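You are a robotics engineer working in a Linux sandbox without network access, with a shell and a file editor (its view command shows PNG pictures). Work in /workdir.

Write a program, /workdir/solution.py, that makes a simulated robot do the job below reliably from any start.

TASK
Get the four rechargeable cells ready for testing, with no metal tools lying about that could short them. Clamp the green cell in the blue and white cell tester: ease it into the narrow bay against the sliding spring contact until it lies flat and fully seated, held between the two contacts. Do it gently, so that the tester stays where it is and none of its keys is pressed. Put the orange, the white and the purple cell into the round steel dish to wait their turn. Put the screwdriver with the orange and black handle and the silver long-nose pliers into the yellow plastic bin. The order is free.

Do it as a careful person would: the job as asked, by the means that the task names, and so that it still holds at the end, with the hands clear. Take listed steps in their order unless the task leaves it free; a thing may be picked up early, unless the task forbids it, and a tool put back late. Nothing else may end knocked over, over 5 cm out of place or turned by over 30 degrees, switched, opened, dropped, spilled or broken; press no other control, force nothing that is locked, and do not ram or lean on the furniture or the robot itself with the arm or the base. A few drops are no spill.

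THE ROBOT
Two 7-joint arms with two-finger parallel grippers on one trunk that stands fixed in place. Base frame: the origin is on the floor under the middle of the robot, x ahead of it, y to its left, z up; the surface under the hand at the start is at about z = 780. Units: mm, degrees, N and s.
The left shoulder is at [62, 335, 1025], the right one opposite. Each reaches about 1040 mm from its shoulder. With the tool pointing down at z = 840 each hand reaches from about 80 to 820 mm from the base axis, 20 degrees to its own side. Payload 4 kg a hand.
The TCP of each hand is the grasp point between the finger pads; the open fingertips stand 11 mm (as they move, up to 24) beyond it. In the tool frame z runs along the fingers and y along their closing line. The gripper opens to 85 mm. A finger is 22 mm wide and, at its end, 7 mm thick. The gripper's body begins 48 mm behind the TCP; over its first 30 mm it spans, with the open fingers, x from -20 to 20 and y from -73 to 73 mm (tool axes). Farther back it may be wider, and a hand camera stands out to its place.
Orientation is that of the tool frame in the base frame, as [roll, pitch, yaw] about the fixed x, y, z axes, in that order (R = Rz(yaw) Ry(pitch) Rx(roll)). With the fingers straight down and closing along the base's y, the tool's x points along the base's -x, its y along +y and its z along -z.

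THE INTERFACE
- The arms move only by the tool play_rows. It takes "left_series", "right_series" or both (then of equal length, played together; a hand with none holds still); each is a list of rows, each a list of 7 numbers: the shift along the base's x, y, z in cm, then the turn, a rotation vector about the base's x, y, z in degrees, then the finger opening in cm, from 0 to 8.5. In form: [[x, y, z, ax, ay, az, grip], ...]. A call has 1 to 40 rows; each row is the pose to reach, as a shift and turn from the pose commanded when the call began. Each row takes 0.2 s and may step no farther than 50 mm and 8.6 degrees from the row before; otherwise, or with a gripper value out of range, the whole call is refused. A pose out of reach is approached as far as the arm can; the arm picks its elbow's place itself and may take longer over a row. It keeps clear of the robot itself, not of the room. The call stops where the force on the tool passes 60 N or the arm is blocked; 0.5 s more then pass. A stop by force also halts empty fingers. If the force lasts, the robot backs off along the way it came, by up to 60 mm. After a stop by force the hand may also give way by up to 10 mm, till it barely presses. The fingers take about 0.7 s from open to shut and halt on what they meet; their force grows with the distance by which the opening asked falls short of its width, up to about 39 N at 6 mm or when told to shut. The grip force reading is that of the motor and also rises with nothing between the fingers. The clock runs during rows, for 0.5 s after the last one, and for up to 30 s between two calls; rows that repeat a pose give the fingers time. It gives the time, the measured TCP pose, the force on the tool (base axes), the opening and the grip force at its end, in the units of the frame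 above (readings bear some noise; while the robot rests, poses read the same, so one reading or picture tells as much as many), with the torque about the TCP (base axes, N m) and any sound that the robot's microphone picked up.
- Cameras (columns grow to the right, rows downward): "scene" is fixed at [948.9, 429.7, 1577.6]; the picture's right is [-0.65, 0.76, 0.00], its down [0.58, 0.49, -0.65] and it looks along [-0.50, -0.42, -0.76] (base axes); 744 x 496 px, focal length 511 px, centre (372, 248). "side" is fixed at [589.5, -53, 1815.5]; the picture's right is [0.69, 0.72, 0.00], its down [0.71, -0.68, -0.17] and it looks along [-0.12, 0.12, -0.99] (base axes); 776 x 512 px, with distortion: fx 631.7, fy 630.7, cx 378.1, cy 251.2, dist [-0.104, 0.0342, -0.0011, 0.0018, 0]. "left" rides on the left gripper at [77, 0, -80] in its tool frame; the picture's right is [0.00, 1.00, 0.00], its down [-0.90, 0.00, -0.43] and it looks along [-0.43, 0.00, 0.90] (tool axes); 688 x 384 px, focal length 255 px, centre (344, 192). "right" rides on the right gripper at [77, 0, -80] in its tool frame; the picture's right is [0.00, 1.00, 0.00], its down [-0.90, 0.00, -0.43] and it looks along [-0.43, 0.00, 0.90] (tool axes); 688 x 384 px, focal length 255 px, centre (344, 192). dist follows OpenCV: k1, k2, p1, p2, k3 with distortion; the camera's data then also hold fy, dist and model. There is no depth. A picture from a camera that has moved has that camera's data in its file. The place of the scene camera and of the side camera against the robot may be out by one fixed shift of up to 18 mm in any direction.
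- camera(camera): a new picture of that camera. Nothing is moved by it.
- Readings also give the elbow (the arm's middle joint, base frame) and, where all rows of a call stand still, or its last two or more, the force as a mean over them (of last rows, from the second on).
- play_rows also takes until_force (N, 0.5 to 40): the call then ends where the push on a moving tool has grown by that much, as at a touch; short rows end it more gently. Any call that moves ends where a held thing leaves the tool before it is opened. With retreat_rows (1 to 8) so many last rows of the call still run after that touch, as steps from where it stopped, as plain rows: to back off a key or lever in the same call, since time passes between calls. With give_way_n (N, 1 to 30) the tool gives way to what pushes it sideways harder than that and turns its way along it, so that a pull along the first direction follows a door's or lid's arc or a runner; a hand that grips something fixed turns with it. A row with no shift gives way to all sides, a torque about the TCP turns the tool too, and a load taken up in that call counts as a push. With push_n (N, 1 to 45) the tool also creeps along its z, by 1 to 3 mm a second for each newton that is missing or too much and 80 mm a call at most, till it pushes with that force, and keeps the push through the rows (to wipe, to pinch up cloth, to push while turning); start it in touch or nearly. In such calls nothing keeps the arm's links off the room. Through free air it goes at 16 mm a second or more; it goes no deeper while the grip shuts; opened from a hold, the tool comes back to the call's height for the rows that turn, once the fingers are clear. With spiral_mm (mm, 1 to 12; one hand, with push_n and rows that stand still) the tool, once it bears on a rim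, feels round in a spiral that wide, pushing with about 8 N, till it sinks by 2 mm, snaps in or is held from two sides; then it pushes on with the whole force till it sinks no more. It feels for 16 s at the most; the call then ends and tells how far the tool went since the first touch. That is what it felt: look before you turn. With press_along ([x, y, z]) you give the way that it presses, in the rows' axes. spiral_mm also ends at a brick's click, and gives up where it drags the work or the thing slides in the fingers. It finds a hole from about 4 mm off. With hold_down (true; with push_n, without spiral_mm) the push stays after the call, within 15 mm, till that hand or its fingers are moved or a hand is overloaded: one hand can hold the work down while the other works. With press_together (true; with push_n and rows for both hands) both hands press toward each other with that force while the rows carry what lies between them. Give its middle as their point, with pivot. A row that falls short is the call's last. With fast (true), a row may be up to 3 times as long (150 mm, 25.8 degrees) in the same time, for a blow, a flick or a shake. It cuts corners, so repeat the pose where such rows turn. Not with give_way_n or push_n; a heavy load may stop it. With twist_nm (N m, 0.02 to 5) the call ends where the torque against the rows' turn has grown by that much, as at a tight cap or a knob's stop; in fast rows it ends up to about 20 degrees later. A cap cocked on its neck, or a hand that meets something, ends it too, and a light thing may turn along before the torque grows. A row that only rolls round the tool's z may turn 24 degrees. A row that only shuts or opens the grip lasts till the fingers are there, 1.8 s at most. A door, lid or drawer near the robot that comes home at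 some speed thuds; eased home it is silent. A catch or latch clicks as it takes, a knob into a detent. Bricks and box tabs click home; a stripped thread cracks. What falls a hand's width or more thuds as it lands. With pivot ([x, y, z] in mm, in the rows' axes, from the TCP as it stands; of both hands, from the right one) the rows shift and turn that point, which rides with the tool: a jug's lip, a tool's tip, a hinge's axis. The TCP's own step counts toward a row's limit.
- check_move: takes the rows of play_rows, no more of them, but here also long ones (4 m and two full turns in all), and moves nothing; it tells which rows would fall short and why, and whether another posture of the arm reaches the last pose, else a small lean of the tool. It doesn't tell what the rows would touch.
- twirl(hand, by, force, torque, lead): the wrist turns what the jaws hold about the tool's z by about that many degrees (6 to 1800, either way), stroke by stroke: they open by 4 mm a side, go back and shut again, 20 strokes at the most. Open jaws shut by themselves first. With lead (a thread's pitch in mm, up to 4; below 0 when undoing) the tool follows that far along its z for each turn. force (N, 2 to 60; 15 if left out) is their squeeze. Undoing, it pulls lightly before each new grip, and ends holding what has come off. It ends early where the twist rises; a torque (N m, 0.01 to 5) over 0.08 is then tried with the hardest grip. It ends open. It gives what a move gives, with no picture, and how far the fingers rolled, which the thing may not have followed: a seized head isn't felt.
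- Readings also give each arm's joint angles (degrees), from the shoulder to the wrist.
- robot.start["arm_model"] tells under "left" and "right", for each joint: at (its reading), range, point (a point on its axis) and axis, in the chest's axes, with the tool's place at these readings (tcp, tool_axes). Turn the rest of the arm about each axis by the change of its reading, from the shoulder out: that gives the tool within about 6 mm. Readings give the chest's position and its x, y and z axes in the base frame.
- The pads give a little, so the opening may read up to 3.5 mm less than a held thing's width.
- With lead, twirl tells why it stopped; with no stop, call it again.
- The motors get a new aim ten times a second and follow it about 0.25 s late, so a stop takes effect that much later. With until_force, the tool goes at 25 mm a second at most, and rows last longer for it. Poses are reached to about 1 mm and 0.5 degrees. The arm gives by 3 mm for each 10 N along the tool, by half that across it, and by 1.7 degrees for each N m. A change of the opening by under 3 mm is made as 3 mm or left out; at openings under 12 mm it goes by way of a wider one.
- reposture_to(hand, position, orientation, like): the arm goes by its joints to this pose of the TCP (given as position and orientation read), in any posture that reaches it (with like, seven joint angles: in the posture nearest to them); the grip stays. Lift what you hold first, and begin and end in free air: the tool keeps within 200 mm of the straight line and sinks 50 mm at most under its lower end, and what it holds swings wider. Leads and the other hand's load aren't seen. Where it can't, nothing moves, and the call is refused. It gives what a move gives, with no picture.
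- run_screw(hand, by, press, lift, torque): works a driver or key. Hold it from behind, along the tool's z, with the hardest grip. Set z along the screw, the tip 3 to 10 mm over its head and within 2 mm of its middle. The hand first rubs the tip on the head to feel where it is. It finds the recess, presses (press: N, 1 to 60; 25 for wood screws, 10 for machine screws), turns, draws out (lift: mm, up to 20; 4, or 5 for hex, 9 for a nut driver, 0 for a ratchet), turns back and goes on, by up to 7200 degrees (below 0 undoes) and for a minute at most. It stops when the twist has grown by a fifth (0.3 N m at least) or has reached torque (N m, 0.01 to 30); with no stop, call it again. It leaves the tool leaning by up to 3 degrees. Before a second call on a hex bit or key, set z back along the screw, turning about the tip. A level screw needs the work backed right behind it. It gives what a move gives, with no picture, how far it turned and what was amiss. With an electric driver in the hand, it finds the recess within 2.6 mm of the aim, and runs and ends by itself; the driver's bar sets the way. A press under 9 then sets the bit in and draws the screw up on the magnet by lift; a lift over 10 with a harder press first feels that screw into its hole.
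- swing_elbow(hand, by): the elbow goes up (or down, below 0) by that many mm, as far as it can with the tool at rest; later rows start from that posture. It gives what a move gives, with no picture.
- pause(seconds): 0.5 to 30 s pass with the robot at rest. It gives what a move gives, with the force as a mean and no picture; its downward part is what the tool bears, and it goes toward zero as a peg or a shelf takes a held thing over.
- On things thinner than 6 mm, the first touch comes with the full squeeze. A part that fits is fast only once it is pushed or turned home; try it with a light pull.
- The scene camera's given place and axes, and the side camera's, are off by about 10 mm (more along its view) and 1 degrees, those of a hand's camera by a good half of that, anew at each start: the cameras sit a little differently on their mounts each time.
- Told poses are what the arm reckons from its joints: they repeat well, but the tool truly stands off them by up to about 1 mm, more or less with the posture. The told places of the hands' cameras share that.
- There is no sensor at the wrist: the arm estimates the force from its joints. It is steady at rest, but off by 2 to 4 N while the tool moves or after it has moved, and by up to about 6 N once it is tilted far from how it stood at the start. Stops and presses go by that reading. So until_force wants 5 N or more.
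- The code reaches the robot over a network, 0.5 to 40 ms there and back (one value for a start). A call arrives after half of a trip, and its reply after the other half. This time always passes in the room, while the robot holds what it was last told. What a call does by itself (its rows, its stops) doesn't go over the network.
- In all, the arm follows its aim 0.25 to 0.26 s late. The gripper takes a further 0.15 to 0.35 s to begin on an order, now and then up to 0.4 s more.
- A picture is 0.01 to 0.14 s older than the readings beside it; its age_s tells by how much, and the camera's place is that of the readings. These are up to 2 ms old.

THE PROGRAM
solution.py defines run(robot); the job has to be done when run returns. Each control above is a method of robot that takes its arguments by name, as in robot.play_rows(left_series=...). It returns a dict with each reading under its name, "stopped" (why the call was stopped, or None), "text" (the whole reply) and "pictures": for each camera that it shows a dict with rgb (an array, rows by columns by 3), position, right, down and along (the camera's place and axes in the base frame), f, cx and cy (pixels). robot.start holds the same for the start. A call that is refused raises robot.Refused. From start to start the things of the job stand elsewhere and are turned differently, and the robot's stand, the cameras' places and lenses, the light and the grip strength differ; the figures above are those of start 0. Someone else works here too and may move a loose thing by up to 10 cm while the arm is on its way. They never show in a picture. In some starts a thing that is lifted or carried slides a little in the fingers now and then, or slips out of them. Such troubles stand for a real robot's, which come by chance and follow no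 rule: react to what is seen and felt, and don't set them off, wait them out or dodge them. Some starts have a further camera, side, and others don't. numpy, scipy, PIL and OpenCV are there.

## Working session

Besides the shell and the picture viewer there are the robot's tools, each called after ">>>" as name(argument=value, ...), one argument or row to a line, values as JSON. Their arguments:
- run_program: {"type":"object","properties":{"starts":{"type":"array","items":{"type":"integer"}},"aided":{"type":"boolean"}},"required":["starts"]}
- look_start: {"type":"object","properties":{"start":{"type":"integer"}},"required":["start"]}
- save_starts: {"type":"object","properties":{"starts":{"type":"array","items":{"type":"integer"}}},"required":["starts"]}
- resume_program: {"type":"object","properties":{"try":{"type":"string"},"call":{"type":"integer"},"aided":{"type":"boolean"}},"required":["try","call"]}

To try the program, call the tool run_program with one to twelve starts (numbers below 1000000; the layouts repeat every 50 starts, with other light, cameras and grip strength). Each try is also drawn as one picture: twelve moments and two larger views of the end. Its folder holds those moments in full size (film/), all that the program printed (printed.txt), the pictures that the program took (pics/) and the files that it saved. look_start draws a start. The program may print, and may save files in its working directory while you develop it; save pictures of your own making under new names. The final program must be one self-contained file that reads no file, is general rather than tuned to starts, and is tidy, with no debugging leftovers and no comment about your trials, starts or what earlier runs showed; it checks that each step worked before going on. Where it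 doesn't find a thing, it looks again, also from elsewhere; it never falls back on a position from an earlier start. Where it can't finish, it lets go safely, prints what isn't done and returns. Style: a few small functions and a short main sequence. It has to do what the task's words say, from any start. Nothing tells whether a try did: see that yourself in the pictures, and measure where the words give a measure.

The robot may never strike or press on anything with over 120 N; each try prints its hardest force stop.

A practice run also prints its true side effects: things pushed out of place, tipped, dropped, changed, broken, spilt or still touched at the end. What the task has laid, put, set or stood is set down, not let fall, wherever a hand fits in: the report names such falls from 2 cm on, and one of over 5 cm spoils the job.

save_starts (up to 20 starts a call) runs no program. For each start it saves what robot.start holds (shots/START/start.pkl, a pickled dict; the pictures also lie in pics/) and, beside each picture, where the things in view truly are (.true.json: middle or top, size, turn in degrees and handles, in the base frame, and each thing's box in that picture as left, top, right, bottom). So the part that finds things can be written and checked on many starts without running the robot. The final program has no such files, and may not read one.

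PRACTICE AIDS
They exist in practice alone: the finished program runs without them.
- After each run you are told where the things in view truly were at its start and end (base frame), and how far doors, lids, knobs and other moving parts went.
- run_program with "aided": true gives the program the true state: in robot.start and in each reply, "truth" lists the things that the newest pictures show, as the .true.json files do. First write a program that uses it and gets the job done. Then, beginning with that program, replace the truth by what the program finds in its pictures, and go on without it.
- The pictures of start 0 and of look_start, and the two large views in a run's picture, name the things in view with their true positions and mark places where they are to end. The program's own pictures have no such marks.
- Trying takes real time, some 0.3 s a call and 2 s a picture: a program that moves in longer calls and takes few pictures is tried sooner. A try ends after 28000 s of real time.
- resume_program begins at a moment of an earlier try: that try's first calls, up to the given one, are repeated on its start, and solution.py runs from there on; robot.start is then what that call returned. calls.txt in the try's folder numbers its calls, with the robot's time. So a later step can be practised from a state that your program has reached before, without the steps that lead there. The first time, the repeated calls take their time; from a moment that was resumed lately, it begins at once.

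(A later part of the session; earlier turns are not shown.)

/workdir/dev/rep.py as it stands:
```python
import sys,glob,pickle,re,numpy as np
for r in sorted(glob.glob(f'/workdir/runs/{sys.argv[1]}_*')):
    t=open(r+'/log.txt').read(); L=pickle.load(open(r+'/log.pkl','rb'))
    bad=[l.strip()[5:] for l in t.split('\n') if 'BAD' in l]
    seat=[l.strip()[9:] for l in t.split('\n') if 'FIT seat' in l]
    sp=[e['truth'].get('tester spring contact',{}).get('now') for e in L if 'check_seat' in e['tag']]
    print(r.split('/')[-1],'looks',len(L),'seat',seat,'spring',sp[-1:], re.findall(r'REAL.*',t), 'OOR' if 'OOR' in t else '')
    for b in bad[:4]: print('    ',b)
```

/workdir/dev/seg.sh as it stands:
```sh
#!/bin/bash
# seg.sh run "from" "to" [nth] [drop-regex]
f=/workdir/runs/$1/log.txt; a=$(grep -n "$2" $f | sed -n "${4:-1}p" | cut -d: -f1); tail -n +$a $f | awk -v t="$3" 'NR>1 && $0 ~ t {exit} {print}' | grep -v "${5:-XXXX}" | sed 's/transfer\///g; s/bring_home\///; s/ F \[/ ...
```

>>> run_program(
  starts=[81,78,50,51,52,53,54,55],
  aided=true,
)

```text
start 81: the program ran to its end; ended at 578 s after 229 calls; force stops 0; side effects: none; picture: runs/024_start81/film.png
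truly, at the start (base frame, mm): green rechargeable cell middle [323.0, -61.0, 787.0], turned 47.0 degrees; cell tester bay top [464.0, -207.0, 798.0], turned -78.0 degrees; orange rechargeable cell middle [359.0, -147.0, 787.0], turned -115.0 degrees; steel parts dish middle [620.0, 110.0, 801.0], turned -90.0 degrees; white rechargeable cell middle [577.0, -135.0, 787.0], turned 95.0 degrees; purple rechargeable cell middle [420.0, -110.0, 787.0], turned -90.0 degrees; cross screwdriver middle [580.0, -40.0, 795.0], turned -10.0 degrees; hardware bin middle [385.0, 115.0, 842.0], turned -90.0 degrees; long-nose pliers middle [770.0, 17.0, 783.0], turned 168.0 degrees; inlet wire middle [364.0, -343.0, 817.0]; earth wire middle [375.0, -333.0, 806.0]; brown live wire middle [362.0, -346.0, 806.0]; mains fan rotor middle [323.0, -303.0, 800.0], turned to -0.0 degrees (shut 0.0, open 360.0); tester off button middle [458.0, -229.0, 800.0], slid to -0.0 (shut 0.0, open 2.0); tester zero button middle [470.0, -226.0, 800.0], slid to -0.0 (shut 0.0, open 2.0); tester hold button middle [482.0, -225.0, 800.0], slid to -0.0 (shut 0.0, open 2.0)
truly, at the end (base frame, mm): green rechargeable cell middle [462.0, -199.0, 805.0], turned 97.0 degrees; cell tester bay top [461.0, -200.0, 798.0], turned -83.0 degrees; orange rechargeable cell middle [642.0, 134.0, 801.0], turned -70.0 degrees; steel parts dish middle [620.0, 110.0, 801.0], turned -90.0 degrees; white rechargeable cell middle [648.0, 92.0, 801.0], turned 52.0 degrees; purple rechargeable cell middle [595.0, 102.0, 801.0], turned 151.0 degrees; cross screwdriver middle [400.0, 100.0, 794.0], turned 25.0 degrees; hardware bin middle [385.0, 115.0, 842.0], turned -90.0 degrees; long-nose pliers middle [370.0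, 138.0, 787.0], turned -78.0 degrees; black link wire middle [320.0, -556.0, 846.0]; red link wire middle [328.0, -560.0, 849.0]; red link wire middle [331.0, -549.0, 846.0]; black link wire middle [334.0, -561.0, 839.0]; yellow control board middle [273.0, -550.0, 815.0], turned -90.0 degrees; sensor wire middle [397.0, -482.0, 835.0]; fan wire middle [366.0, -580.0, 839.0]
truly, parts that move: mains fan rotor turns from 0 (shut) to 360 (open) degrees: -0 at the start, -0 to -0 on the way, -0 at the end; tester off button slides from 0 (shut) to 2 (open) mm: -0 at the start, -0 to -0 on the way, -0 at the end; tester zero button slides from 0 (shut) to 2 (open) mm: -0 at the start, -0 to -0 on the way, -0 at the end; tester hold button slides from 0 (shut) to 2 (open) mm: -0 at the start, -0 to -0 on the way, -0 at the end; pliers handle turns from 0 (shut) to 28 (open) degrees: -0 at the start, -0 to 1.7 on the way, 1.7 at the end; tester test button slides from 0 (shut) to 2 (open) mm: -0 at the start, -0 to -0 on the way, -0 at the end; tester on button slides from 0 (shut) to 2 (open) mm: -0 at the start, -0 to -0 on the way, -0 at the end; tester spring contact slides from 0 (shut) to 4 (open) mm: -0 at the start, -0 to 0.5 on the way, 0.5 at the end
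white cell: the arm did not get there
white cell: the arm did not get there
white cell: the arm did not get there
white cell: the arm did not get there
purple cell: the tester moved

start 78: the program ran to its end; ended at 546 s after 218 calls; force stops 0; side effects: none; picture: runs/024_start78/film.png
truly, at the start (base frame, mm): green rechargeable cell middle [367.0, -58.0, 787.0], turned 20.0 degrees; cell tester bay top [514.0, -207.0, 798.0], turned -78.0 degrees; orange rechargeable cell middle [373.0, -151.0, 787.0], turned 177.0 degrees; steel parts dish middle [670.0, 110.0, 801.0], turned -90.0 degrees; white rechargeable cell middle [685.0, -162.0, 787.0], turned 28.0 degrees; purple rechargeable cell middle [515.0, -112.0, 787.0], turned -132.0 degrees; cross screwdriver middle [691.0, -29.0, 795.0], turned 2.0 degrees; hardware bin middle [434.0, 96.0, 842.0], turned -84.0 degrees; long-nose pliers middle [830.0, 89.0, 783.0], turned -13.0 degrees; inlet wire middle [414.0, -343.0, 817.0]; mains fan rotor middle [373.0, -303.0, 800.0], turned to -0.0 degrees (shut 0.0, open 360.0); earth wire middle [425.0, -333.0, 806.0]; brown live wire middle [412.0, -346.0, 806.0]; black mains panel middle [367.0, -307.0, 799.0], turned -90.0 degrees; tester off button middle [508.0, -229.0, 800.0], slid to -0.0 (shut 0.0, open 2.0); shielding bag with spare parts middle [456.0, -230.0, 786.0], turned -90.0 degrees
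truly, at the end (base frame, mm): green rechargeable cell middle [514.0, -207.0, 805.0], turned 102.0 degrees; cell tester bay top [514.0, -208.0, 798.0], turned -78.0 degrees; orange rechargeable cell middle [642.0, 106.0, 801.0], turned -126.0 degrees; steel parts dish middle [670.0, 110.0, 801.0], turned -90.0 degrees; white rechargeable cell middle [684.0, 84.0, 801.0], turned -158.0 degrees; purple rechargeable cell middle [688.0, 131.0, 801.0], turned -80.0 degrees; cross screwdriver middle [437.0, 78.0, 803.0], turned -15.0 degrees; hardware bin middle [434.0, 96.0, 842.0], turned -84.0 degrees; long-nose pliers middle [481.0, 93.0, 787.0], turned -59.0 degrees; black link wire middle [370.0, -556.0, 846.0]; red link wire middle [378.0, -560.0, 849.0]; red link wire middle [381.0, -549.0, 846.0]; yellow control board middle [323.0, -550.0, 815.0], turned -90.0 degrees; black link wire middle [384.0, -561.0, 839.0]; sensor wire middle [447.0, -482.0, 835.0]; switch wire middle [368.0, -392.0, 800.0]
truly, parts that move: mains fan rotor turns from 0 (shut) to 360 (open) degrees: -0 at the start, -0 to -0 on the way, -0 at the end; tester off button slides from 0 (shut) to 2 (open) mm: -0 at the start, -0 to -0 on the way, -0 at the end; pliers handle turns from 0 (shut) to 28 (open) degrees: -0 at the start, -0 to 0.9 on the way, 0.8 at the end; tester on button slides from 0 (shut) to 2 (open) mm: -0 at the start, -0 to -0 on the way, -0 at the end; tester zero button slides from 0 (shut) to 2 (open) mm: -0 at the start, -0 to -0 on the way, -0 at the end; tester hold button slides from 0 (shut) to 2 (open) mm: -0 at the start, -0 to -0 on the way, -0 at the end; tester test button slides from 0 (shut) to 2 (open) mm: -0 at the start, -0 to -0 on the way, -0 at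 the end; tester spring contact slides from 0 (shut) to 4 (open) mm: -0 at the start, -0 to 0.5 on the way, 0.5 at the end

start 50: the program ran to its end; ended at 653 s after 256 calls; force stops 0; side effects: none; picture: runs/024_start50/film.png
truly, at the start (base frame, mm): green rechargeable cell middle [380.0, 10.0, 787.0], turned -90.0 degrees; cell tester bay top [514.0, -157.0, 798.0], turned -78.0 degrees; orange rechargeable cell middle [356.0, -67.0, 787.0], turned 0.0 degrees; steel parts dish middle [647.0, 172.0, 801.0], turned 175.0 degrees; white rechargeable cell middle [671.0, -81.0, 787.0], turned 107.0 degrees; purple rechargeable cell middle [462.0, -57.0, 787.0], turned -99.0 degrees; cross screwdriver middle [555.0, 51.0, 795.0], turned -3.0 degrees; hardware bin middle [435.0, 165.0, 842.0], turned -90.0 degrees; long-nose pliers middle [820.0, 162.0, 783.0], turned -26.0 degrees; inlet wire middle [414.0, -293.0, 817.0]; tester off button middle [508.0, -179.0, 800.0], slid to -0.0 (shut 0.0, open 2.0); earth wire middle [425.0, -283.0, 806.0]; mains fan rotor middle [373.0, -253.0, 800.0], turned to -0.0 degrees (shut 0.0, open 360.0); tester zero button middle [520.0, -176.0, 800.0], slid to -0.0 (shut 0.0, open 2.0); brown live wire middle [412.0, -296.0, 806.0]; shielding bag with spare parts middle [456.0, -180.0, 786.0], turned -90.0 degrees
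truly, at the end (base frame, mm): green rechargeable cell middle [515.0, -156.0, 805.0], turned -79.0 degrees; cell tester bay top [514.0, -156.0, 798.0], turned -79.0 degrees; orange rechargeable cell middle [655.0, 204.0, 801.0], turned 78.0 degrees; steel parts dish middle [647.0, 172.0, 801.0], turned 175.0 degrees; white rechargeable cell middle [625.0, 177.0, 801.0], turned 21.0 degrees; purple rechargeable cell middle [670.0, 147.0, 801.0], turned 179.0 degrees; cross screwdriver middle [407.0, 156.0, 800.0], turned 157.0 degrees; hardware bin middle [423.0, 166.0, 842.0], turned -90.0 degrees; long-nose pliers middle [402.0, 172.0, 787.0], turned 46.0 degrees; black link wire middle [370.0, -506.0, 846.0]; red link wire middle [378.0, -510.0, 849.0]; red link wire middle [381.0, -499.0, 846.0]; yellow control board middle [323.0, -500.0, 815.0], turned -90.0 degrees; black link wire middle [384.0, -511.0, 839.0]; fan wire middle [416.0, -530.0, 839.0]; black aluminium charger case middle [331.0, -485.0, 802.0], turned -90.0 degrees
truly, parts that move: tester off button slides from 0 (shut) to 2 (open) mm: -0 at the start, -0 to -0 on the way, -0 at the end; mains fan rotor turns from 0 (shut) to 360 (open) degrees: -0 at the start, -0 to -0 on the way, -0 at the end; tester zero button slides from 0 (shut) to 2 (open) mm: -0 at the start, -0 to -0 on the way, -0 at the end; pliers handle turns from 0 (shut) to 28 (open) degrees: -0 at the start, -0 to 0.2 on the way, 0.2 at the end; tester on button slides from 0 (shut) to 2 (open) mm: -0 at the start, -0 to -0 on the way, -0 at the end; tester test button slides from 0 (shut) to 2 (open) mm: -0 at the start, -0 to -0 on the way, -0 at the end; tester hold button slides from 0 (shut) to 2 (open) mm: -0 at the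 start, -0 to -0 on the way, -0 at the end; tester spring contact slides from 0 (shut) to 4 (open) mm: -0 at the start, -0 to 0.5 on the way, 0.5 at the end
pliers: it has slipped from the fingers
pliers: the pliers moved
screwdriver: the dish moved
screwdriver: the dish moved
white cell: the hand met something
purple cell: the bin moved

start 51: the program ran to its end; ended at 580 s after 232 calls; force stops 0; side effects: none; picture: runs/024_start51/film.png
truly, at the start (base frame, mm): green rechargeable cell middle [359.0, 25.0, 787.0], turned 89.0 degrees; cell tester bay top [464.0, -157.0, 798.0], turned -78.0 degrees; orange rechargeable cell middle [321.0, -81.0, 787.0], turned 17.0 degrees; steel parts dish middle [614.0, 184.0, 801.0], turned 3.0 degrees; white rechargeable cell middle [621.0, -87.0, 787.0], turned -95.0 degrees; purple rechargeable cell middle [420.0, -60.0, 787.0], turned -90.0 degrees; cross screwdriver middle [528.0, 18.0, 795.0], turned -23.0 degrees; hardware bin middle [385.0, 165.0, 842.0], turned -90.0 degrees; long-nose pliers middle [763.0, 154.0, 783.0], turned 10.0 degrees; tester off button middle [458.0, -179.0, 800.0], slid to -0.0 (shut 0.0, open 2.0); tester zero button middle [470.0, -176.0, 800.0], slid to -0.0 (shut 0.0, open 2.0); tester hold button middle [482.0, -175.0, 800.0], slid to -0.0 (shut 0.0, open 2.0); shielding bag with spare parts middle [406.0, -180.0, 786.0], turned -90.0 degrees; tester test button middle [495.0, -173.0, 800.0], slid to -0.0 (shut 0.0, open 2.0); inlet wire middle [364.0, -293.0, 817.0]; mains fan rotor middle [323.0, -253.0, 800.0], turned to -0.0 degrees (shut 0.0, open 360.0)
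truly, at the end (base frame, mm): green rechargeable cell middle [463.0, -157.0, 805.0], turned 102.0 degrees; cell tester bay top [463.0, -159.0, 798.0], turned -78.0 degrees; orange rechargeable cell middle [645.0, 162.0, 801.0], turned 130.0 degrees; steel parts dish middle [614.0, 184.0, 801.0], turned 3.0 degrees; white rechargeable cell middle [588.0, 170.0, 801.0], turned -90.0 degrees; purple rechargeable cell middle [638.0, 207.0, 801.0], turned -90.0 degrees; cross screwdriver middle [380.0, 196.0, 800.0], turned 160.0 degrees; hardware bin middle [385.0, 165.0, 842.0], turned -90.0 degrees; long-nose pliers middle [359.0, 164.0, 787.0], turned -125.0 degrees; red link wire middle [328.0, -510.0, 849.0]; black link wire middle [320.0, -506.0, 846.0]; red link wire middle [331.0, -499.0, 846.0]; black link wire middle [334.0, -511.0, 839.0]; yellow control board middle [273.0, -500.0, 815.0], turned -90.0 degrees; fan wire middle [366.0, -530.0, 839.0]; sensor wire middle [397.0, -432.0, 835.0]
truly, parts that move: tester off button slides from 0 (shut) to 2 (open) mm: -0 at the start, -0 to -0 on the way, -0 at the end; tester zero button slides from 0 (shut) to 2 (open) mm: -0 at the start, -0 to -0 on the way, -0 at the end; tester hold button slides from 0 (shut) to 2 (open) mm: -0 at the start, -0 to -0 on the way, -0 at the end; tester test button slides from 0 (shut) to 2 (open) mm: -0 at the start, -0 to -0 on the way, -0 at the end; mains fan rotor turns from 0 (shut) to 360 (open) degrees: -0 at the start, -0 to -0 on the way, -0 at the end; pliers handle turns from 0 (shut) to 28 (open) degrees: -0 at the start, -0 to 2.5 on the way, 2.5 at the end; tester on button slides from 0 (shut) to 2 (open) mm: -0 at the start, -0 to -0 on the way, -0 at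 the end; tester spring contact slides from 0 (shut) to 4 (open) mm: -0 at the start, -0 to 0.5 on the way, 0.5 at the end
pliers: it has slipped from the fingers

start 52: the program ran to its end; ended at 582 s after 225 calls; force stops 0; side effects: none; picture: runs/024_start52/film.png
truly, at the start (base frame, mm): green rechargeable cell middle [270.0, -26.0, 787.0], turned -86.0 degrees; cell tester bay top [414.0, -207.0, 798.0], turned -78.0 degrees; orange rechargeable cell middle [274.0, -137.0, 787.0], turned -173.0 degrees; steel parts dish middle [552.0, 91.0, 801.0], turned -169.0 degrees; white rechargeable cell middle [612.0, -138.0, 787.0], turned -119.0 degrees; purple rechargeable cell middle [391.0, -101.0, 787.0], turned 99.0 degrees; cross screwdriver middle [518.0, -33.0, 795.0], turned 3.0 degrees; hardware bin middle [335.0, 115.0, 842.0], turned -90.0 degrees; long-nose pliers middle [705.0, 70.0, 783.0], turned 16.0 degrees; tester spring contact middle [390.0, -212.0, 804.0], slid to -0.0 (shut 0.0, open 4.0); tester off button middle [408.0, -229.0, 800.0], slid to -0.0 (shut 0.0, open 2.0); tester zero button middle [420.0, -226.0, 800.0], slid to -0.0 (shut 0.0, open 2.0); tester hold button middle [432.0, -225.0, 800.0], slid to -0.0 (shut 0.0, open 2.0); tester test button middle [445.0, -223.0, 800.0], slid to -0.0 (shut 0.0, open 2.0); tester on button middle [459.0, -221.0, 800.0], slid to -0.0 (shut 0.0, open 2.0); blue and white cell tester middle [455.0, -210.0, 795.0], turned -90.0 degrees
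truly, at the end (base frame, mm): green rechargeable cell middle [415.0, -207.0, 805.0], turned -78.0 degrees; cell tester bay top [415.0, -207.0, 798.0], turned -78.0 degrees; orange rechargeable cell middle [565.0, 107.0, 801.0], turned -155.0 degrees; steel parts dish middle [552.0, 91.0, 801.0], turned -169.0 degrees; white rechargeable cell middle [539.0, 126.0, 801.0], turned -17.0 degrees; purple rechargeable cell middle [558.0, 59.0, 801.0], turned 149.0 degrees; cross screwdriver middle [329.0, 83.0, 799.0], turned -25.0 degrees; hardware bin middle [335.0, 115.0, 842.0], turned -90.0 degrees; long-nose pliers middle [353.0, 122.0, 787.0], turned 66.0 degrees; red link wire middle [278.0, -560.0, 849.0]; red link wire middle [281.0, -549.0, 846.0]; black link wire middle [270.0, -556.0, 846.0]; sensor wire middle [347.0, -482.0, 835.0]; black link wire middle [284.0, -561.0, 839.0]; fan wire middle [316.0, -580.0, 839.0]; red meter wire middle [325.0, -586.0, 835.0]
truly, parts that move: tester spring contact slides from 0 (shut) to 4 (open) mm: -0 at the start, -0 to 0.9 on the way, 0.4 at the end; tester off button slides from 0 (shut) to 2 (open) mm: -0 at the start, -0 to -0 on the way, -0 at the end; tester zero button slides from 0 (shut) to 2 (open) mm: -0 at the start, -0 to -0 on the way, -0 at the end; tester hold button slides from 0 (shut) to 2 (open) mm: -0 at the start, -0 to -0 on the way, -0 at the end; tester test button slides from 0 (shut) to 2 (open) mm: -0 at the start, -0 to -0 on the way, -0 at the end; tester on button slides from 0 (shut) to 2 (open) mm: -0 at the start, -0 to -0 on the way, -0 at the end; pliers handle turns from 0 (shut) to 28 (open) degrees: -0 at the start, -0 to -0 on the way, -0 at the end; alcohol spray trigger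 turns from 0 (shut) to 20 (open) degrees: -0 at the start, -0 to -0 on the way, -0 at the end
purple cell: the hand met something

start 53: the program ran to its end; ended at 576 s after 234 calls; force stops 0; side effects: none; picture: runs/024_start53/film.png
truly, at the start (base frame, mm): green rechargeable cell middle [322.0, -60.0, 787.0], turned 115.0 degrees; cell tester bay top [464.0, -207.0, 798.0], turned -78.0 degrees; orange rechargeable cell middle [287.0, -126.0, 787.0], turned 176.0 degrees; steel parts dish middle [582.0, 98.0, 801.0], turned 163.0 degrees; white rechargeable cell middle [668.0, -159.0, 787.0], turned 98.0 degrees; purple rechargeable cell middle [420.0, -110.0, 787.0], turned -90.0 degrees; cross screwdriver middle [535.0, -44.0, 795.0], turned -174.0 degrees; hardware bin middle [334.0, 123.0, 842.0], turned -91.0 degrees; long-nose pliers middle [760.0, 40.0, 783.0], turned 0.0 degrees; inlet wire middle [364.0, -343.0, 817.0]; mains fan rotor middle [323.0, -303.0, 800.0], turned to -0.0 degrees (shut 0.0, open 360.0); earth wire middle [375.0, -333.0, 806.0]; brown live wire middle [362.0, -346.0, 806.0]; black mains panel middle [317.0, -307.0, 799.0], turned -90.0 degrees; tester off button middle [458.0, -229.0, 800.0], slid to -0.0 (shut 0.0, open 2.0); shielding bag with spare parts middle [406.0, -230.0, 786.0], turned -90.0 degrees
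truly, at the end (base frame, mm): green rechargeable cell middle [463.0, -207.0, 805.0], turned 102.0 degrees; cell tester bay top [463.0, -207.0, 798.0], turned -78.0 degrees; orange rechargeable cell middle [606.0, 116.0, 801.0], turned 76.0 degrees; steel parts dish middle [582.0, 98.0, 801.0], turned 163.0 degrees; white rechargeable cell middle [553.0, 94.0, 801.0], turned 82.0 degrees; purple rechargeable cell middle [609.0, 67.0, 801.0], turned -81.0 degrees; cross screwdriver middle [331.0, 95.0, 800.0], turned -25.0 degrees; hardware bin middle [334.0, 123.0, 842.0], turned -91.0 degrees; long-nose pliers middle [351.0, 129.0, 787.0], turned 65.0 degrees; black link wire middle [320.0, -556.0, 846.0]; red link wire middle [328.0, -560.0, 849.0]; red link wire middle [331.0, -549.0, 846.0]; black link wire middle [334.0, -561.0, 839.0]; yellow control board middle [273.0, -550.0, 815.0], turned -90.0 degrees; sensor wire middle [397.0, -482.0, 835.0]; fan wire middle [366.0, -580.0, 839.0]
truly, parts that move: mains fan rotor turns from 0 (shut) to 360 (open) degrees: -0 at the start, -0 to -0 on the way, -0 at the end; tester off button slides from 0 (shut) to 2 (open) mm: -0 at the start, -0 to -0 on the way, -0 at the end; pliers handle turns from 0 (shut) to 28 (open) degrees: -0 at the start, -0 to -0 on the way, -0 at the end; tester zero button slides from 0 (shut) to 2 (open) mm: -0 at the start, -0 to -0 on the way, -0 at the end; tester hold button slides from 0 (shut) to 2 (open) mm: -0 at the start, -0 to -0 on the way, -0 at the end; tester test button slides from 0 (shut) to 2 (open) mm: -0 at the start, -0 to -0 on the way, -0 at the end; tester on button slides from 0 (shut) to 2 (open) mm: -0 at the start, -0 to -0 on the way, -0 at the end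; tester spring contact slides from 0 (shut) to 4 (open) mm: -0 at the start, -0 to 0.5 on the way, 0.5 at the end

start 54: the program ran to its end; ended at 591 s after 236 calls; force stops 0; side effects: none; picture: runs/024_start54/film.png
truly, at the start (base frame, mm): green rechargeable cell middle [260.0, -38.0, 787.0], turned -138.0 degrees; cell tester bay top [414.0, -207.0, 798.0], turned -78.0 degrees; orange rechargeable cell middle [291.0, -122.0, 787.0], turned 71.0 degrees; steel parts dish middle [578.0, 127.0, 801.0], turned 7.0 degrees; white rechargeable cell middle [575.0, -159.0, 787.0], turned -147.0 degrees; purple rechargeable cell middle [370.0, -110.0, 787.0], turned -90.0 degrees; cross screwdriver middle [519.0, -56.0, 795.0], turned -10.0 degrees; hardware bin middle [335.0, 115.0, 842.0], turned -90.0 degrees; long-nose pliers middle [710.0, 40.0, 783.0], turned 0.0 degrees; tester hold button middle [432.0, -225.0, 800.0], slid to -0.0 (shut 0.0, open 2.0); tester zero button middle [420.0, -226.0, 800.0], slid to -0.0 (shut 0.0, open 2.0); tester test button middle [445.0, -223.0, 800.0], slid to -0.0 (shut 0.0, open 2.0); tester off button middle [408.0, -229.0, 800.0], slid to -0.0 (shut 0.0, open 2.0); tester on button middle [459.0, -221.0, 800.0], slid to -0.0 (shut 0.0, open 2.0); blue and white cell tester middle [455.0, -209.0, 795.0], turned -90.0 degrees; shielding bag with spare parts middle [356.0, -229.0, 786.0], turned -90.0 degrees
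truly, at the end (base frame, mm): green rechargeable cell middle [416.0, -206.0, 805.0], turned -78.0 degrees; cell tester bay top [415.0, -206.0, 798.0], turned -78.0 degrees; orange rechargeable cell middle [604.0, 144.0, 801.0], turned -166.0 degrees; steel parts dish middle [578.0, 127.0, 801.0], turned 7.0 degrees; white rechargeable cell middle [572.0, 165.0, 801.0], turned -27.0 degrees; purple rechargeable cell middle [579.0, 95.0, 801.0], turned -27.0 degrees; cross screwdriver middle [337.0, 103.0, 799.0], turned -20.0 degrees; hardware bin middle [335.0, 115.0, 842.0], turned -90.0 degrees; long-nose pliers middle [352.0, 152.0, 787.0], turned 68.0 degrees; red link wire middle [278.0, -560.0, 849.0]; red link wire middle [281.0, -549.0, 846.0]; black link wire middle [270.0, -556.0, 846.0]; sensor wire middle [347.0, -482.0, 835.0]; black link wire middle [284.0, -561.0, 839.0]; fan wire middle [316.0, -580.0, 839.0]; red meter wire middle [325.0, -586.0, 835.0]
truly, parts that move: tester hold button slides from 0 (shut) to 2 (open) mm: -0 at the start, -0 to -0 on the way, -0 at the end; tester zero button slides from 0 (shut) to 2 (open) mm: -0 at the start, -0 to -0 on the way, -0 at the end; tester test button slides from 0 (shut) to 2 (open) mm: -0 at the start, -0 to -0 on the way, -0 at the end; tester off button slides from 0 (shut) to 2 (open) mm: -0 at the start, -0 to -0 on the way, -0 at the end; tester on button slides from 0 (shut) to 2 (open) mm: -0 at the start, -0 to -0 on the way, -0 at the end; pliers handle turns from 0 (shut) to 28 (open) degrees: -0 at the start, -0 to 0.1 on the way, 0 at the end; alcohol spray trigger turns from 0 (shut) to 20 (open) degrees: -0 at the start, -0 to -0 on the way, -0 at the end; tester spring contact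 slides from 0 (shut) to 4 (open) mm: -0 at the start, -0 to 1 on the way, 0.5 at the end

start 55: the program ran to its end; ended at 596 s after 237 calls; force stops 0; side effects: none; picture: runs/024_start55/film.png
truly, at the start (base frame, mm): green rechargeable cell middle [292.0, -41.0, 787.0], turned 19.0 degrees; cell tester bay top [414.0, -207.0, 798.0], turned -78.0 degrees; orange rechargeable cell middle [288.0, -129.0, 787.0], turned 34.0 degrees; steel parts dish middle [570.0, 110.0, 801.0], turned -90.0 degrees; white rechargeable cell middle [580.0, -145.0, 787.0], turned -95.0 degrees; purple rechargeable cell middle [359.0, -103.0, 787.0], turned 140.0 degrees; cross screwdriver middle [541.0, -55.0, 795.0], turned 170.0 degrees; hardware bin middle [335.0, 115.0, 842.0], turned -90.0 degrees; long-nose pliers middle [705.0, 81.0, 783.0], turned -180.0 degrees; tester off button middle [408.0, -229.0, 800.0], slid to -0.0 (shut 0.0, open 2.0); tester zero button middle [420.0, -226.0, 800.0], slid to -0.0 (shut 0.0, open 2.0); inlet wire middle [314.0, -343.0, 817.0]; tester hold button middle [432.0, -225.0, 800.0], slid to -0.0 (shut 0.0, open 2.0); tester test button middle [445.0, -223.0, 800.0], slid to -0.0 (shut 0.0, open 2.0); shielding bag with spare parts middle [356.0, -230.0, 786.0], turned -90.0 degrees; earth wire middle [325.0, -333.0, 806.0]
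truly, at the end (base frame, mm): green rechargeable cell middle [416.0, -207.0, 805.0], turned 102.0 degrees; cell tester bay top [415.0, -207.0, 798.0], turned -78.0 degrees; orange rechargeable cell middle [603.0, 102.0, 801.0], turned 130.0 degrees; steel parts dish middle [570.0, 110.0, 801.0], turned -90.0 degrees; white rechargeable cell middle [539.0, 130.0, 801.0], turned 7.0 degrees; purple rechargeable cell middle [560.0, 79.0, 801.0], turned -170.0 degrees; cross screwdriver middle [334.0, 137.0, 799.0], turned 20.0 degrees; hardware bin middle [335.0, 115.0, 842.0], turned -90.0 degrees; long-nose pliers middle [311.0, 113.0, 787.0], turned -122.0 degrees; red link wire middle [278.0, -560.0, 849.0]; red link wire middle [281.0, -549.0, 846.0]; black link wire middle [270.0, -556.0, 846.0]; sensor wire middle [347.0, -482.0, 835.0]; black link wire middle [284.0, -561.0, 839.0]; fan wire middle [316.0, -580.0, 839.0]; red meter wire middle [325.0, -586.0, 835.0]
truly, parts that move: tester off button slides from 0 (shut) to 2 (open) mm: -0 at the start, -0 to -0 on the way, -0 at the end; tester zero button slides from 0 (shut) to 2 (open) mm: -0 at the start, -0 to -0 on the way, -0 at the end; tester hold button slides from 0 (shut) to 2 (open) mm: -0 at the start, -0 to -0 on the way, -0 at the end; tester test button slides from 0 (shut) to 2 (open) mm: -0 at the start, -0 to -0 on the way, -0 at the end; pliers handle turns from 0 (shut) to 28 (open) degrees: -0 at the start, -0 to 0.1 on the way, 0.1 at the end; tester on button slides from 0 (shut) to 2 (open) mm: -0 at the start, -0 to -0 on the way, -0 at the end; mains fan rotor turns from 0 (shut) to 360 (open) degrees: -0 at the start, -0 to -0 on the way, -0 at the end; tester spring contact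 slides from 0 (shut) to 4 (open) mm: -0 at the start, -0 to 0.5 on the way, 0.5 at the end
screwdriver: it has slipped from the fingers
screwdriver: the screwdriver moved
```

```bash
cd /workdir; python3 dev/rep.py 024; dev/seg.sh 024_start81 "JOB white" "JOB purple" 1 "SPOT \(ora\|pur\)" | head -70
```

```text
024_start50 looks 66 seat ['[-0.3  -0.37 -0.51 -0.12 -0.15] 0.84'] spring [0.5] ['REAL 662.0 CPU 114.9'] OOR
     tester 0.94 [ 508.4 -162.2  780. ] 11.2 err [-6.5 -4.   0. ] -0.3 BAD
     dish 0.77 [648.6 162.9 780. ] -111.1 err [8.9 2.4 0. ] 0.0 BAD JUMP 9
024_start51 looks 59 seat ['[1.22 0.81 0.22 0.02 0.39] 0.91'] spring [0.5] ['REAL 577.1 CPU 88.4'] 
     bin 0.92 [385.  171.9 780. ] -0.02 err [-0.   6.9  0. ] -0.0 BAD
     tester 0.94 [ 459.4 -149.8  780. ] 11.5 err [-3.  8.  0.] -0.0 BAD
024_start52 looks 59 seat ['[-0.36 -0.33 -0.92 -0.07  0.03] 0.84'] spring [0.4] ['REAL 596.0 CPU 85.8'] OOR
024_start53 looks 61 seat ['[ 1.16  0.68 -0.62 -0.21  0.52] 0.89'] spring [0.5] ['REAL 559.7 CPU 79.1'] 
     white cell 0.69 [553.7  87.  794. ] 14.3 err [-1.7  6.8  0. ] 22.3 BAD
024_start54 looks 65 seat ['[-0.57 -0.5  -0.79 -0.27 -0.38] 0.88'] spring [0.5] ['REAL 558.0 CPU 77.5'] 
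     tester 0.95 [ 423.5 -210.5  780. ] 11.7 err [ 8.6 -5.3  0. ] 0.2 BAD
024_start55 looks 60 seat ['[ 1.38 -0.01 -1.44 -0.03  0.59] 0.87'] spring [0.5] ['REAL 594.0 CPU 85.1'] 
024_start78 looks 57 seat ['[ 0.92  0.36  0.23 -0.03 -0.13] 0.91'] spring [0.5] ['REAL 547.8 CPU 82.9'] 
     tester 0.92 [ 518.5 -200.5  780. ] 11.1 err [5.7 5.5 0. ] -0.4 BAD
     purple cell 0.66 [ 513.1 -111.9  780. ] -50.6 err [-1.5 -1.2  0. ] -8.6 BAD
024_start81 looks 58 seat ['[ 1.2 -0.4 -1.2 -1.6  2.2] 0.85'] spring [0.5] ['REAL 550.7 CPU 88.1'] OOR
     tester 0.95 [ 474.3 -208.1  780. ] 11.5 err [ 9.9 -3.1  0. ] -0.0 BAD
JOB white cell
 GRASP left 3.1 [15.3 2.6 27.9] [ 7. -9. 180.] 14
 PLACE left 13.2 [-4.2 36.7 14. ] -140.0
 GRASP right 3.7 [19.3 0. 27. ] [ 0. -20. 180.] 14
 PLACE right 13.2 [-4.2 36.7 14. ] -140.0
 241.5 left travel/park/swing [ 249.8 450. 1150.1] gap 84.8 [ 0.3 -1.2 -0.9] j7 5.2 
 245.0 right pick_up/travel/swing [ 573.2 -140.8 989.7] gap 85.1 [-0.5 1.3 0. ] j7 -14.1 
 246.9 right pick_up/set_grip [ 573.2 -141. 989.9] gap 30.4 [-0.1 1.7 -0.3] j7 -14.1 
LOOK 28 pick_up/confirm/look
 SPOT tester 0.95 [ 463.9 -207.1 780. ] 11.8 err [-0.1 -0. 0. ] 0.3 
 SPOT white cell 0.95 [ 576.7 -135.5 780. ] 5.2 err [0.4 0.5 0. ] 0.2 
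 253.4 right pick_up/lower [ 595.8 -133.8 856.8] gap 30.4 [-0.8 0. 1.1] j7 -12.4 
LOOK 29 pick_up/confirm/look
 SPOT tester 0.95 [ 464.2 -206.8 780. ] 11.5 err [0.3 0.1 0. ] 0.0 
 SPOT white cell 0.81 [ 574.7 -135.4 780. ] -175.3 err [2.3 0.2 0. ] -0.3 
 259.6 right pick_up [ 555.3 -136.2 847.3] gap 30.4 [-1.8 0.9 1. ] j7 114.6 
 261.8 right pick_up/lower [ 555.4 -136.6 806.7] gap 30.4 [-1.2 1.6 4.4] j7 107.6 
 263.5 right pick_up/set_grip [ 555.4 -136.7 806.6] gap 14.4 [-1.2 1.2 2.8] j7 107.6 
 264.8 right pick_up/lift [ 555. -137.2 852.4] gap 14.4 [-0.6 1. -0.6] j7 115.2 
 265.7 right pick_up/lift [ 555.8 -137.2 876.9] gap 14.4 [-0.3 0.3 0.8] j7 118.9 
 266.8 right lift/rise [ 555.5 -137. 906.9] gap 14.4 [-1.8 0.8 -0.9] j7 122.9 
 267.9 right lift/rise [ 555.4 -137.2 990.2] gap 14.4 [ 1.3 -0.2 0.2] j7 132.4 
LOOK 30 pick_up/lift/look
 FIT gauge [-3.5 0.3 1.4] 0.43
 PLACE right 13.2 [-4.2 36.7 14. ] -140.0
 273.5 right travel/swing [577.2 22.1 988.8] gap 14.4 [-0.5 1.5 0.9] j7 175.2 OOR
PRINT white cell: the arm did not get there
 PLACE right 13.2 [-16.8 31.5 14. ] -120.0
 276.1 right travel/swing [577.6 21. 987.3] gap 14.4 [-1.8 0.7 1. ] j7 175.2 OOR
PRINT white cell: the arm did not get there
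 PLACE right 13.1 [33.6 -5.2 14. ] -160.0
 278.6 right travel/swing [578.5 21.9 987.1] gap 14.4 [-2. 0.8 0.9] j7 175.3 OOR
PRINT white cell: the arm did not get there
 PLACE right 13.1 [ 4.2 31.5 14. ] -120.0
 280.9 right travel/swing [578.5 21.8 987.2] gap 14.4 [-2. 0.8 0.9] j7 175.3 OOR
PRINT white cell: the arm did not get there
 PLACE right 13.0 [ 0. -31.5 14. ] 80.0
 290.4 right approach/travel/swing [615.8 89.1 989.9] gap 14.4 [-2.2 0. -0.6] j7 103.8 
LOOK 31 put_away/approach/confirm/look
 FIT gauge [1.88 0.41 0.93] 0.42
 SPOT dish 0.78 [619.9 109.1 780. ] 62.8 err [-0.1 -0.9 0. ] 0.0 
 295.9 right approach/lower [632.6 106.2 871.2] gap 14.4 [-1.1 -0.4 1.2] j7 100.6 
LOOK 32 put_away/approach/confirm/look
 FIT gauge [-5.5 -0. 0.7] 0.44
 SPOT dish 0.87 [619.5 109.9 780. ] 63.3 err [-0.5 -0.1 0. ] 0.0 
 298.6 right put_away/lower [632.4 107.1 821.2] gap 14.4 [0.4 0.1 1. ] j7 99.1 
 300.3 right release/set_grip [632.3 107. 821.1] gap 22.4 [-0.4 0.5 1.3] j7 99.5 
 301.4 right put_away/rise [632.2 107.2 852.3] gap 22.4 [-1. 1.2 1.2] j7 100.3 
 302.7 right put_away/rise [615.4 89.9 990.2] gap 22.4 [-0.2 -0.4 1.5] j7 104.0 
 304.8 right put_away/set_grip [615. 90. 989.8] gap 85.1 [1.3 0.8 0.1] j7 103.5 
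LOOK 33 put_away/look
 SPOT white cell 0.94 [649. 90.3 794. ] 142.5 err [-1.8 0.7 0. ] 0.5 
```

```bash
cd /workdir; dev/seg.sh 024_start50 "JOB white" "JOB purple" 1 "SPOT \(ora\|pur\|pli\|scr\)" | tail -n +18 | head -50; echo; dev/seg.sh 024_start52 "JOB purple" "JOB orange" 1 "SPOT \(ora\|pli\|scr\|gre\)" | tail -n +18| head -40
```

```text
 353.0 right pick_up/lift [670.7 -82.6 852.7] gap 14.3 [ 1.2 -0.3 -0.7] j7 -0.7 
 353.9 right pick_up/lift [671.2 -81.5 878. ] gap 14.3 [ 1.7 -1.4 -0.5] j7 -1.0 
 355.1 right lift/rise [671. -81.6 907.7] gap 14.3 [ 2.1 -0.9 -0.8] j7 -1.4 
 356.2 right lift/rise [671.1 -81.6 989.3] gap 14.0 [ 1. -2. 1.2] j7 -2.5 
LOOK 36 pick_up/lift/look
 FIT gauge [ 1.2 0.1 -2.3] 0.65
 PLACE right 12.7 [ 25.2 -21. 14. ] -80.0
 365.3 right approach/travel/swing [585.1 127.3 989.9] gap 14.0 [ 2.1 -2.6 1.6] j7 123.2 
LOOK 37 put_away/approach/confirm/look
 FIT gauge [-6.3 -0.7 0.4] 0.58
 SPOT bin 0.99 [436.1 165.3 780. ] -0.2 err [1.1 0.3 0. ] -0.2 
 SPOT dish 0.71 [649.8 170.5 780. ] -121.5 err [1.2 2.9 0. ] 0.0 
 370.9 right approach/lower [611.3 152.4 871.7] gap 14.0 [ 0. -1. 0.8] j7 121.9 
LOOK 38 put_away/approach/confirm/look
 FIT gauge [ 0.88 -0.61 -1.81] 0.80
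 SPOT bin 0.95 [435.6 165.3 780. ] -0.23 err [0.6 0.3 0. ] -0.2 
 SPOT dish 0.58 [648.3 170.5 780. ] 144.2 err [1.3 1.4 0. ] 0.0 
 374.5 right put_away/lower [622.5 175.1 848. ] gap 14.0 [ 1.6 -0.5 1. ] j7 73.0 OOR
PRINT white cell: the hand met something
 PLACE right 12.7 [21. 21. 14.] 160.0
 377.5 right swing/rise [608.4 161.5 878.8] gap 14.0 [ 0.7 -0.5 -0.6] j7 77.5 
 378.8 right swing/rise [582.8 137.2 991.2] gap 14.0 [ 0.1 -0.9 0. ] j7 76.9 
 384.4 right travel/swing [585.7 134.9 991.1] gap 14.0 [ 0. 0. -0.5] j7 -89.7 
LOOK 39 put_away/approach/confirm/look
 FIT gauge [-7.1 -0.6 0.3] 0.50
 SPOT bin 0.78 [435.5 165.1 780. ] -0.02 err [0.5 0.1 0. ] -0.0 
 SPOT dish 0.82 [645.7 173.7 780. ] 136.4 err [-1.6 -1.5 0. ] 0.0 
 391.7 right approach/lower [608.6 165. 872.6] gap 14.0 [1.2 0.3 2.4] j7 -98.3 
LOOK 40 put_away/approach/confirm/look
 FIT gauge [-1.8 0.2 2.5] 0.87
 SPOT bin 0.76 [435.6 166. 780. ] -0.06 err [0.6 1. 0. ] -0.1 
 SPOT dish 0.77 [645.4 173.4 780. ] 131.4 err [-1.3 -1.7 0. ] 0.0 
 395.3 right put_away/lower [614.5 173.1 823.3] gap 14.0 [0.5 0.6 1.1] j7 -104.1 
 397.0 right release/set_grip [614.5 173. 823.1] gap 21.6 [ 0.8 -0.5 1.8] j7 -104.6 
 398.1 right put_away/rise [609.6 169.3 852.5] gap 21.6 [ 1.9 -0.5 0. ] j7 -104.3 
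 399.4 right put_away/rise [579.9 140.9 990.6] gap 21.6 [ 1.6 -2. 0. ] j7 -103.2 
 401.7 right put_away/set_grip [579.7 141. 990.6] gap 85.3 [ 0.5 -0.5 3.1] j7 -103.3 
LOOK 41 put_away/look
 SPOT white cell 0.96 [625.7 176.1 794. ] -69.0 err [-1.1 -0.3 0. ] 0.0 JUMP 10 

 324.2 left pick_up/set_grip [ 391.9 -100.3 807.2] gap 14.4 [1.2 0. 0.6] j7 124.0 
 325.6 left pick_up/lift [392.1 -99.7 853. ] gap 14.0 [ 0.1 -1. -0.9] j7 124.2 
 326.5 left pick_up/lift [ 392.2 -100.2 877.7] gap 14.0 [-0.3 0.2 -2.9] j7 123.7 
 327.6 left lift/rise [ 392. -100.2 907.7] gap 14.0 [-0.1 -0.1 -1.8] j7 123.2 
 328.8 left lift/rise [ 392.3 -100.3 990.8] gap 14.0 [ 0.6 -0.3 -0.6] j7 122.7 
LOOK 36 pick_up/lift/look
 FIT gauge [-1. 0.1 2.9] 0.85
 PLACE left 13.1 [33.6 -5.2 14. ] -40.0
 342.6 left approach/travel/swing [560.7 58.3 989.7] gap 14.0 [ 0. -0.8 -0.7] j7 -96.2 
LOOK 37 put_away/approach/confirm/look
 FIT gauge [ 0.09 -0. 1.82] 0.80
 SPOT bin 0.81 [334.2 115.8 780. ] 0.14 err [-0.8 0.8 0. ] 0.1 
 SPOT dish 0.66 [552.6 92.8 780. ] -66.8 err [-1.7 1. 0. ] 0.0 
 SPOT white cell 0.87 [538. 127.2 794. ] -106.5 err [0.2 0.1 0. ] 0.5 
 348.9 left approach/lower [560.6 58.6 871.4] gap 14.0 [0.1 0.2 0.4] j7 -95.1 
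LOOK 38 put_away/approach/confirm/look
 FIT gauge [-0. -0.08 -0.07] 0.82
 SPOT bin 0.56 [334.5 115.8 780. ] -0.22 err [-0.5 0.8 0. ] -0.2 
 SPOT dish 0.69 [551.9 89. 780. ] 102.5 err [ 2. -0.5 0. ] 0.0 
 SPOT white cell 0.81 [538.3 126. 794. ] -106.6 err [-0.9 -0.6 0. ] 0.4 
 354.9 left put_away/lower [552.6 108.2 833.1] gap 14.0 [ 1.2 0.3 -0.9] j7 -175.4 OOR
PRINT purple cell: the hand met something
 PLACE left 13.1 [-33.6 -5.2 14. ] -40.0
 358.2 left swing/rise [550.7 107. 863.5] gap 14.0 [ 0.6 0.2 -1.2] j7 -175.2 
 359.2 left swing/rise [550.9 109.4 895.1] gap 14.0 [ 0. 0.4 -1.6] j7 -175.1 OOR
 373.5 left approach/travel/swing [564.6 58.5 990.3] gap 14.0 [-0.2 0.5 -0.5] j7 95.6 
LOOK 39 put_away/approach/confirm/look
 FIT gauge [ 0.39 -0.13 -0.34] 0.82
 SPOT bin 0.63 [334.9 115. 780. ] 0.11 err [-0.1 -0. 0. ] 0.1 
 SPOT dish 0.72 [549.4 91.1 780. ] 94.7 err [-0.5 -2.5 0. ] 0.0 
 SPOT white cell 0.98 [540.7 125.6 794. ] -106.4 err [-0.5 0.2 0. ] 0.6 
 379.9 left approach/lower [558.5 59. 871.8] gap 14.0 [-0.5 -0.2 -0.3] j7 104.2 
LOOK 40 put_away/approach/confirm/look
 FIT gauge [ 0.06 -0.05 -0.23] 0.79
 SPOT bin 0.65 [335.2 115.2 780. ] 0.08 err [0.2 0.2 0. ] 0.1 
 SPOT dish 0.79 [551.1 90.8 780. ] 99.5 err [ 0. -1. 0.] 0.0 
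 SPOT white cell 0.95 [541.2 126. 794. ] -106.4 err [ 0. -0.2 0. ] 0.6 
 382.9 left put_away/lower [561.7 59.6 821.9] gap 14.0 [ 1.5 -0.2 0.7] j7 101.5 
 384.6 left release/set_grip [561.7 59.6 821.9] gap 22.4 [ 1.6 -0.1 0.5] j7 101.5 
 385.8 left put_away/rise [562.6 60. 852.4] gap 22.4 [ 0. 0.4 -1.1] j7 100.7 
```

```bash
cd /workdir; grep -n " 26[0-9]\.\| 27[0-9]\.\| 28[0-9]\.\| 290\." runs/024_start81/calls.txt; grep -c "swing/move" runs/02[134]_*/log.txt | grep -v ":0"; grep -h "swing/move" runs/02[134]_*/log.txt | cut -c1-130; cat dev/hook_exp4.py | head -40
```

```text
95:95 261.8 s play_rows
96:96 263.5 s play_rows
97:97 264.8 s play_rows
98:98 265.7 s play_rows
99:99 266.8 s play_rows
100:100 267.9 s play_rows
101:101 267.9 s camera
102:102 273.5 s play_rows
103:103 276.1 s play_rows
104:104 278.6 s play_rows
105:105 280.9 s play_rows
106:106 290.4 s reposture_to
107:107 290.4 s camera
runs/021_start19/log.txt:1
runs/021_start21/log.txt:1
runs/023_start31/log.txt:8
runs/024_start50/log.txt:2
runs/024_start81/log.txt:4
   242.6 right park/swing/move/follow [ 249.3 -450.6 1149.2] gap 85.1 F [0.7 1.1 1.3] j7 -48.9  
   193.8 right travel/swing/move/follow [571.5  69.6 989.8] gap 85.3 F [-3.3 -0.3  0.3] j7 -56.5  
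   259.9 right travel/swing/move/follow [ 559.8 -148.8  996. ] gap 85.2 F [ 0.3 -2.2 -0.7] j7 -15.3  OOR
   305.2 right travel/swing/move/follow [606.9 103.1 989. ] gap 13.9 F [ 0.9 -0.6 -0.7] j7 -175.1  OOR
   307.8 right travel/swing/move/follow [606.9 103.1 989.3] gap 13.9 F [ 0.8 -0.6 -0.7] j7 -175.1  OOR
   310.3 right travel/swing/move/follow [606.9 103.1 989.3] gap 13.9 F [ 0.9 -0.6 -0.8] j7 -175.1  OOR
   313.0 right travel/swing/move/follow [606.9 103.1 989.3] gap 13.9 F [ 0.8 -0.6 -0.8] j7 -175.1  OOR
   315.4 right travel/swing/move/follow [606.9 103.1 989.3] gap 13.9 F [ 0.9 -0.6 -0.8] j7 -175.1  OOR
   317.9 right travel/swing/move/follow [606.9 103.1 989.3] gap 13.9 F [ 0.9 -0.6 -0.8] j7 -175.1  OOR
   697.0 right travel/swing/move/follow [ 576.6 -131.5  991.2] gap 13.9 F [-0.3 -0.4  1.1] j7 -3.9  OOR
   309.7 right travel/swing/move/follow [451.8 126.9 990.3] gap 33.3 F [ 1.2 -1.8  0.5] j7 93.0  
   384.4 right travel/swing/move/follow [585.7 134.9 991.1] gap 14.0 F [ 0.   0.  -0.5] j7 -89.7  
   273.5 right travel/swing/move/follow [577.2  22.1 988.8] gap 14.4 F [-0.5  1.5  0.9] j7 175.2  OOR
   276.1 right travel/swing/move/follow [577.6  21.  987.3] gap 14.4 F [-1.8  0.7  1. ] j7 175.2  OOR
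   278.6 right travel/swing/move/follow [578.5  21.9 987.1] gap 14.4 F [-2.   0.8  0.9] j7 175.3  OOR
   280.9 right travel/swing/move/follow [578.5  21.8 987.2] gap 14.4 F [-2.   0.8  0.9] j7 175.3  OOR

# ======== seat recovery experiment
_OFF = [[-5, 7, -9, 0], [6, -4, 12, 0], [-7, 4.5, -12, 0]][int(_tm.time()) % 3]
_approach0 = approach
def approach(arm, *a):
    _approach0(arm, *a); off = _OFF.pop(0) if _OFF else 0; t = arm.grasp.tool; arm.true_tool = t
    _print('attempt with offset', off); arm.grasp = arm.grasp._replace(tool=frame(x=off * np.sign(t[0, 0])) @ t)
_transfer1 = transfer
def transfer(arms, thing, *a):
    if thing.name != 'green cell': thing.done = True; return
    _transfer1(arms, thing, *a)
def recheck(*a): pass
_cs0 = check_seat
def check_seat(arm, cell, things):
    _cs0(arm, cell, things); _print('  seat', cell.done, _TRUTH.get('green rechargeable cell', {}).get('centre'), _TRUTH.get('cell tester bay', {}).get('top'))
```

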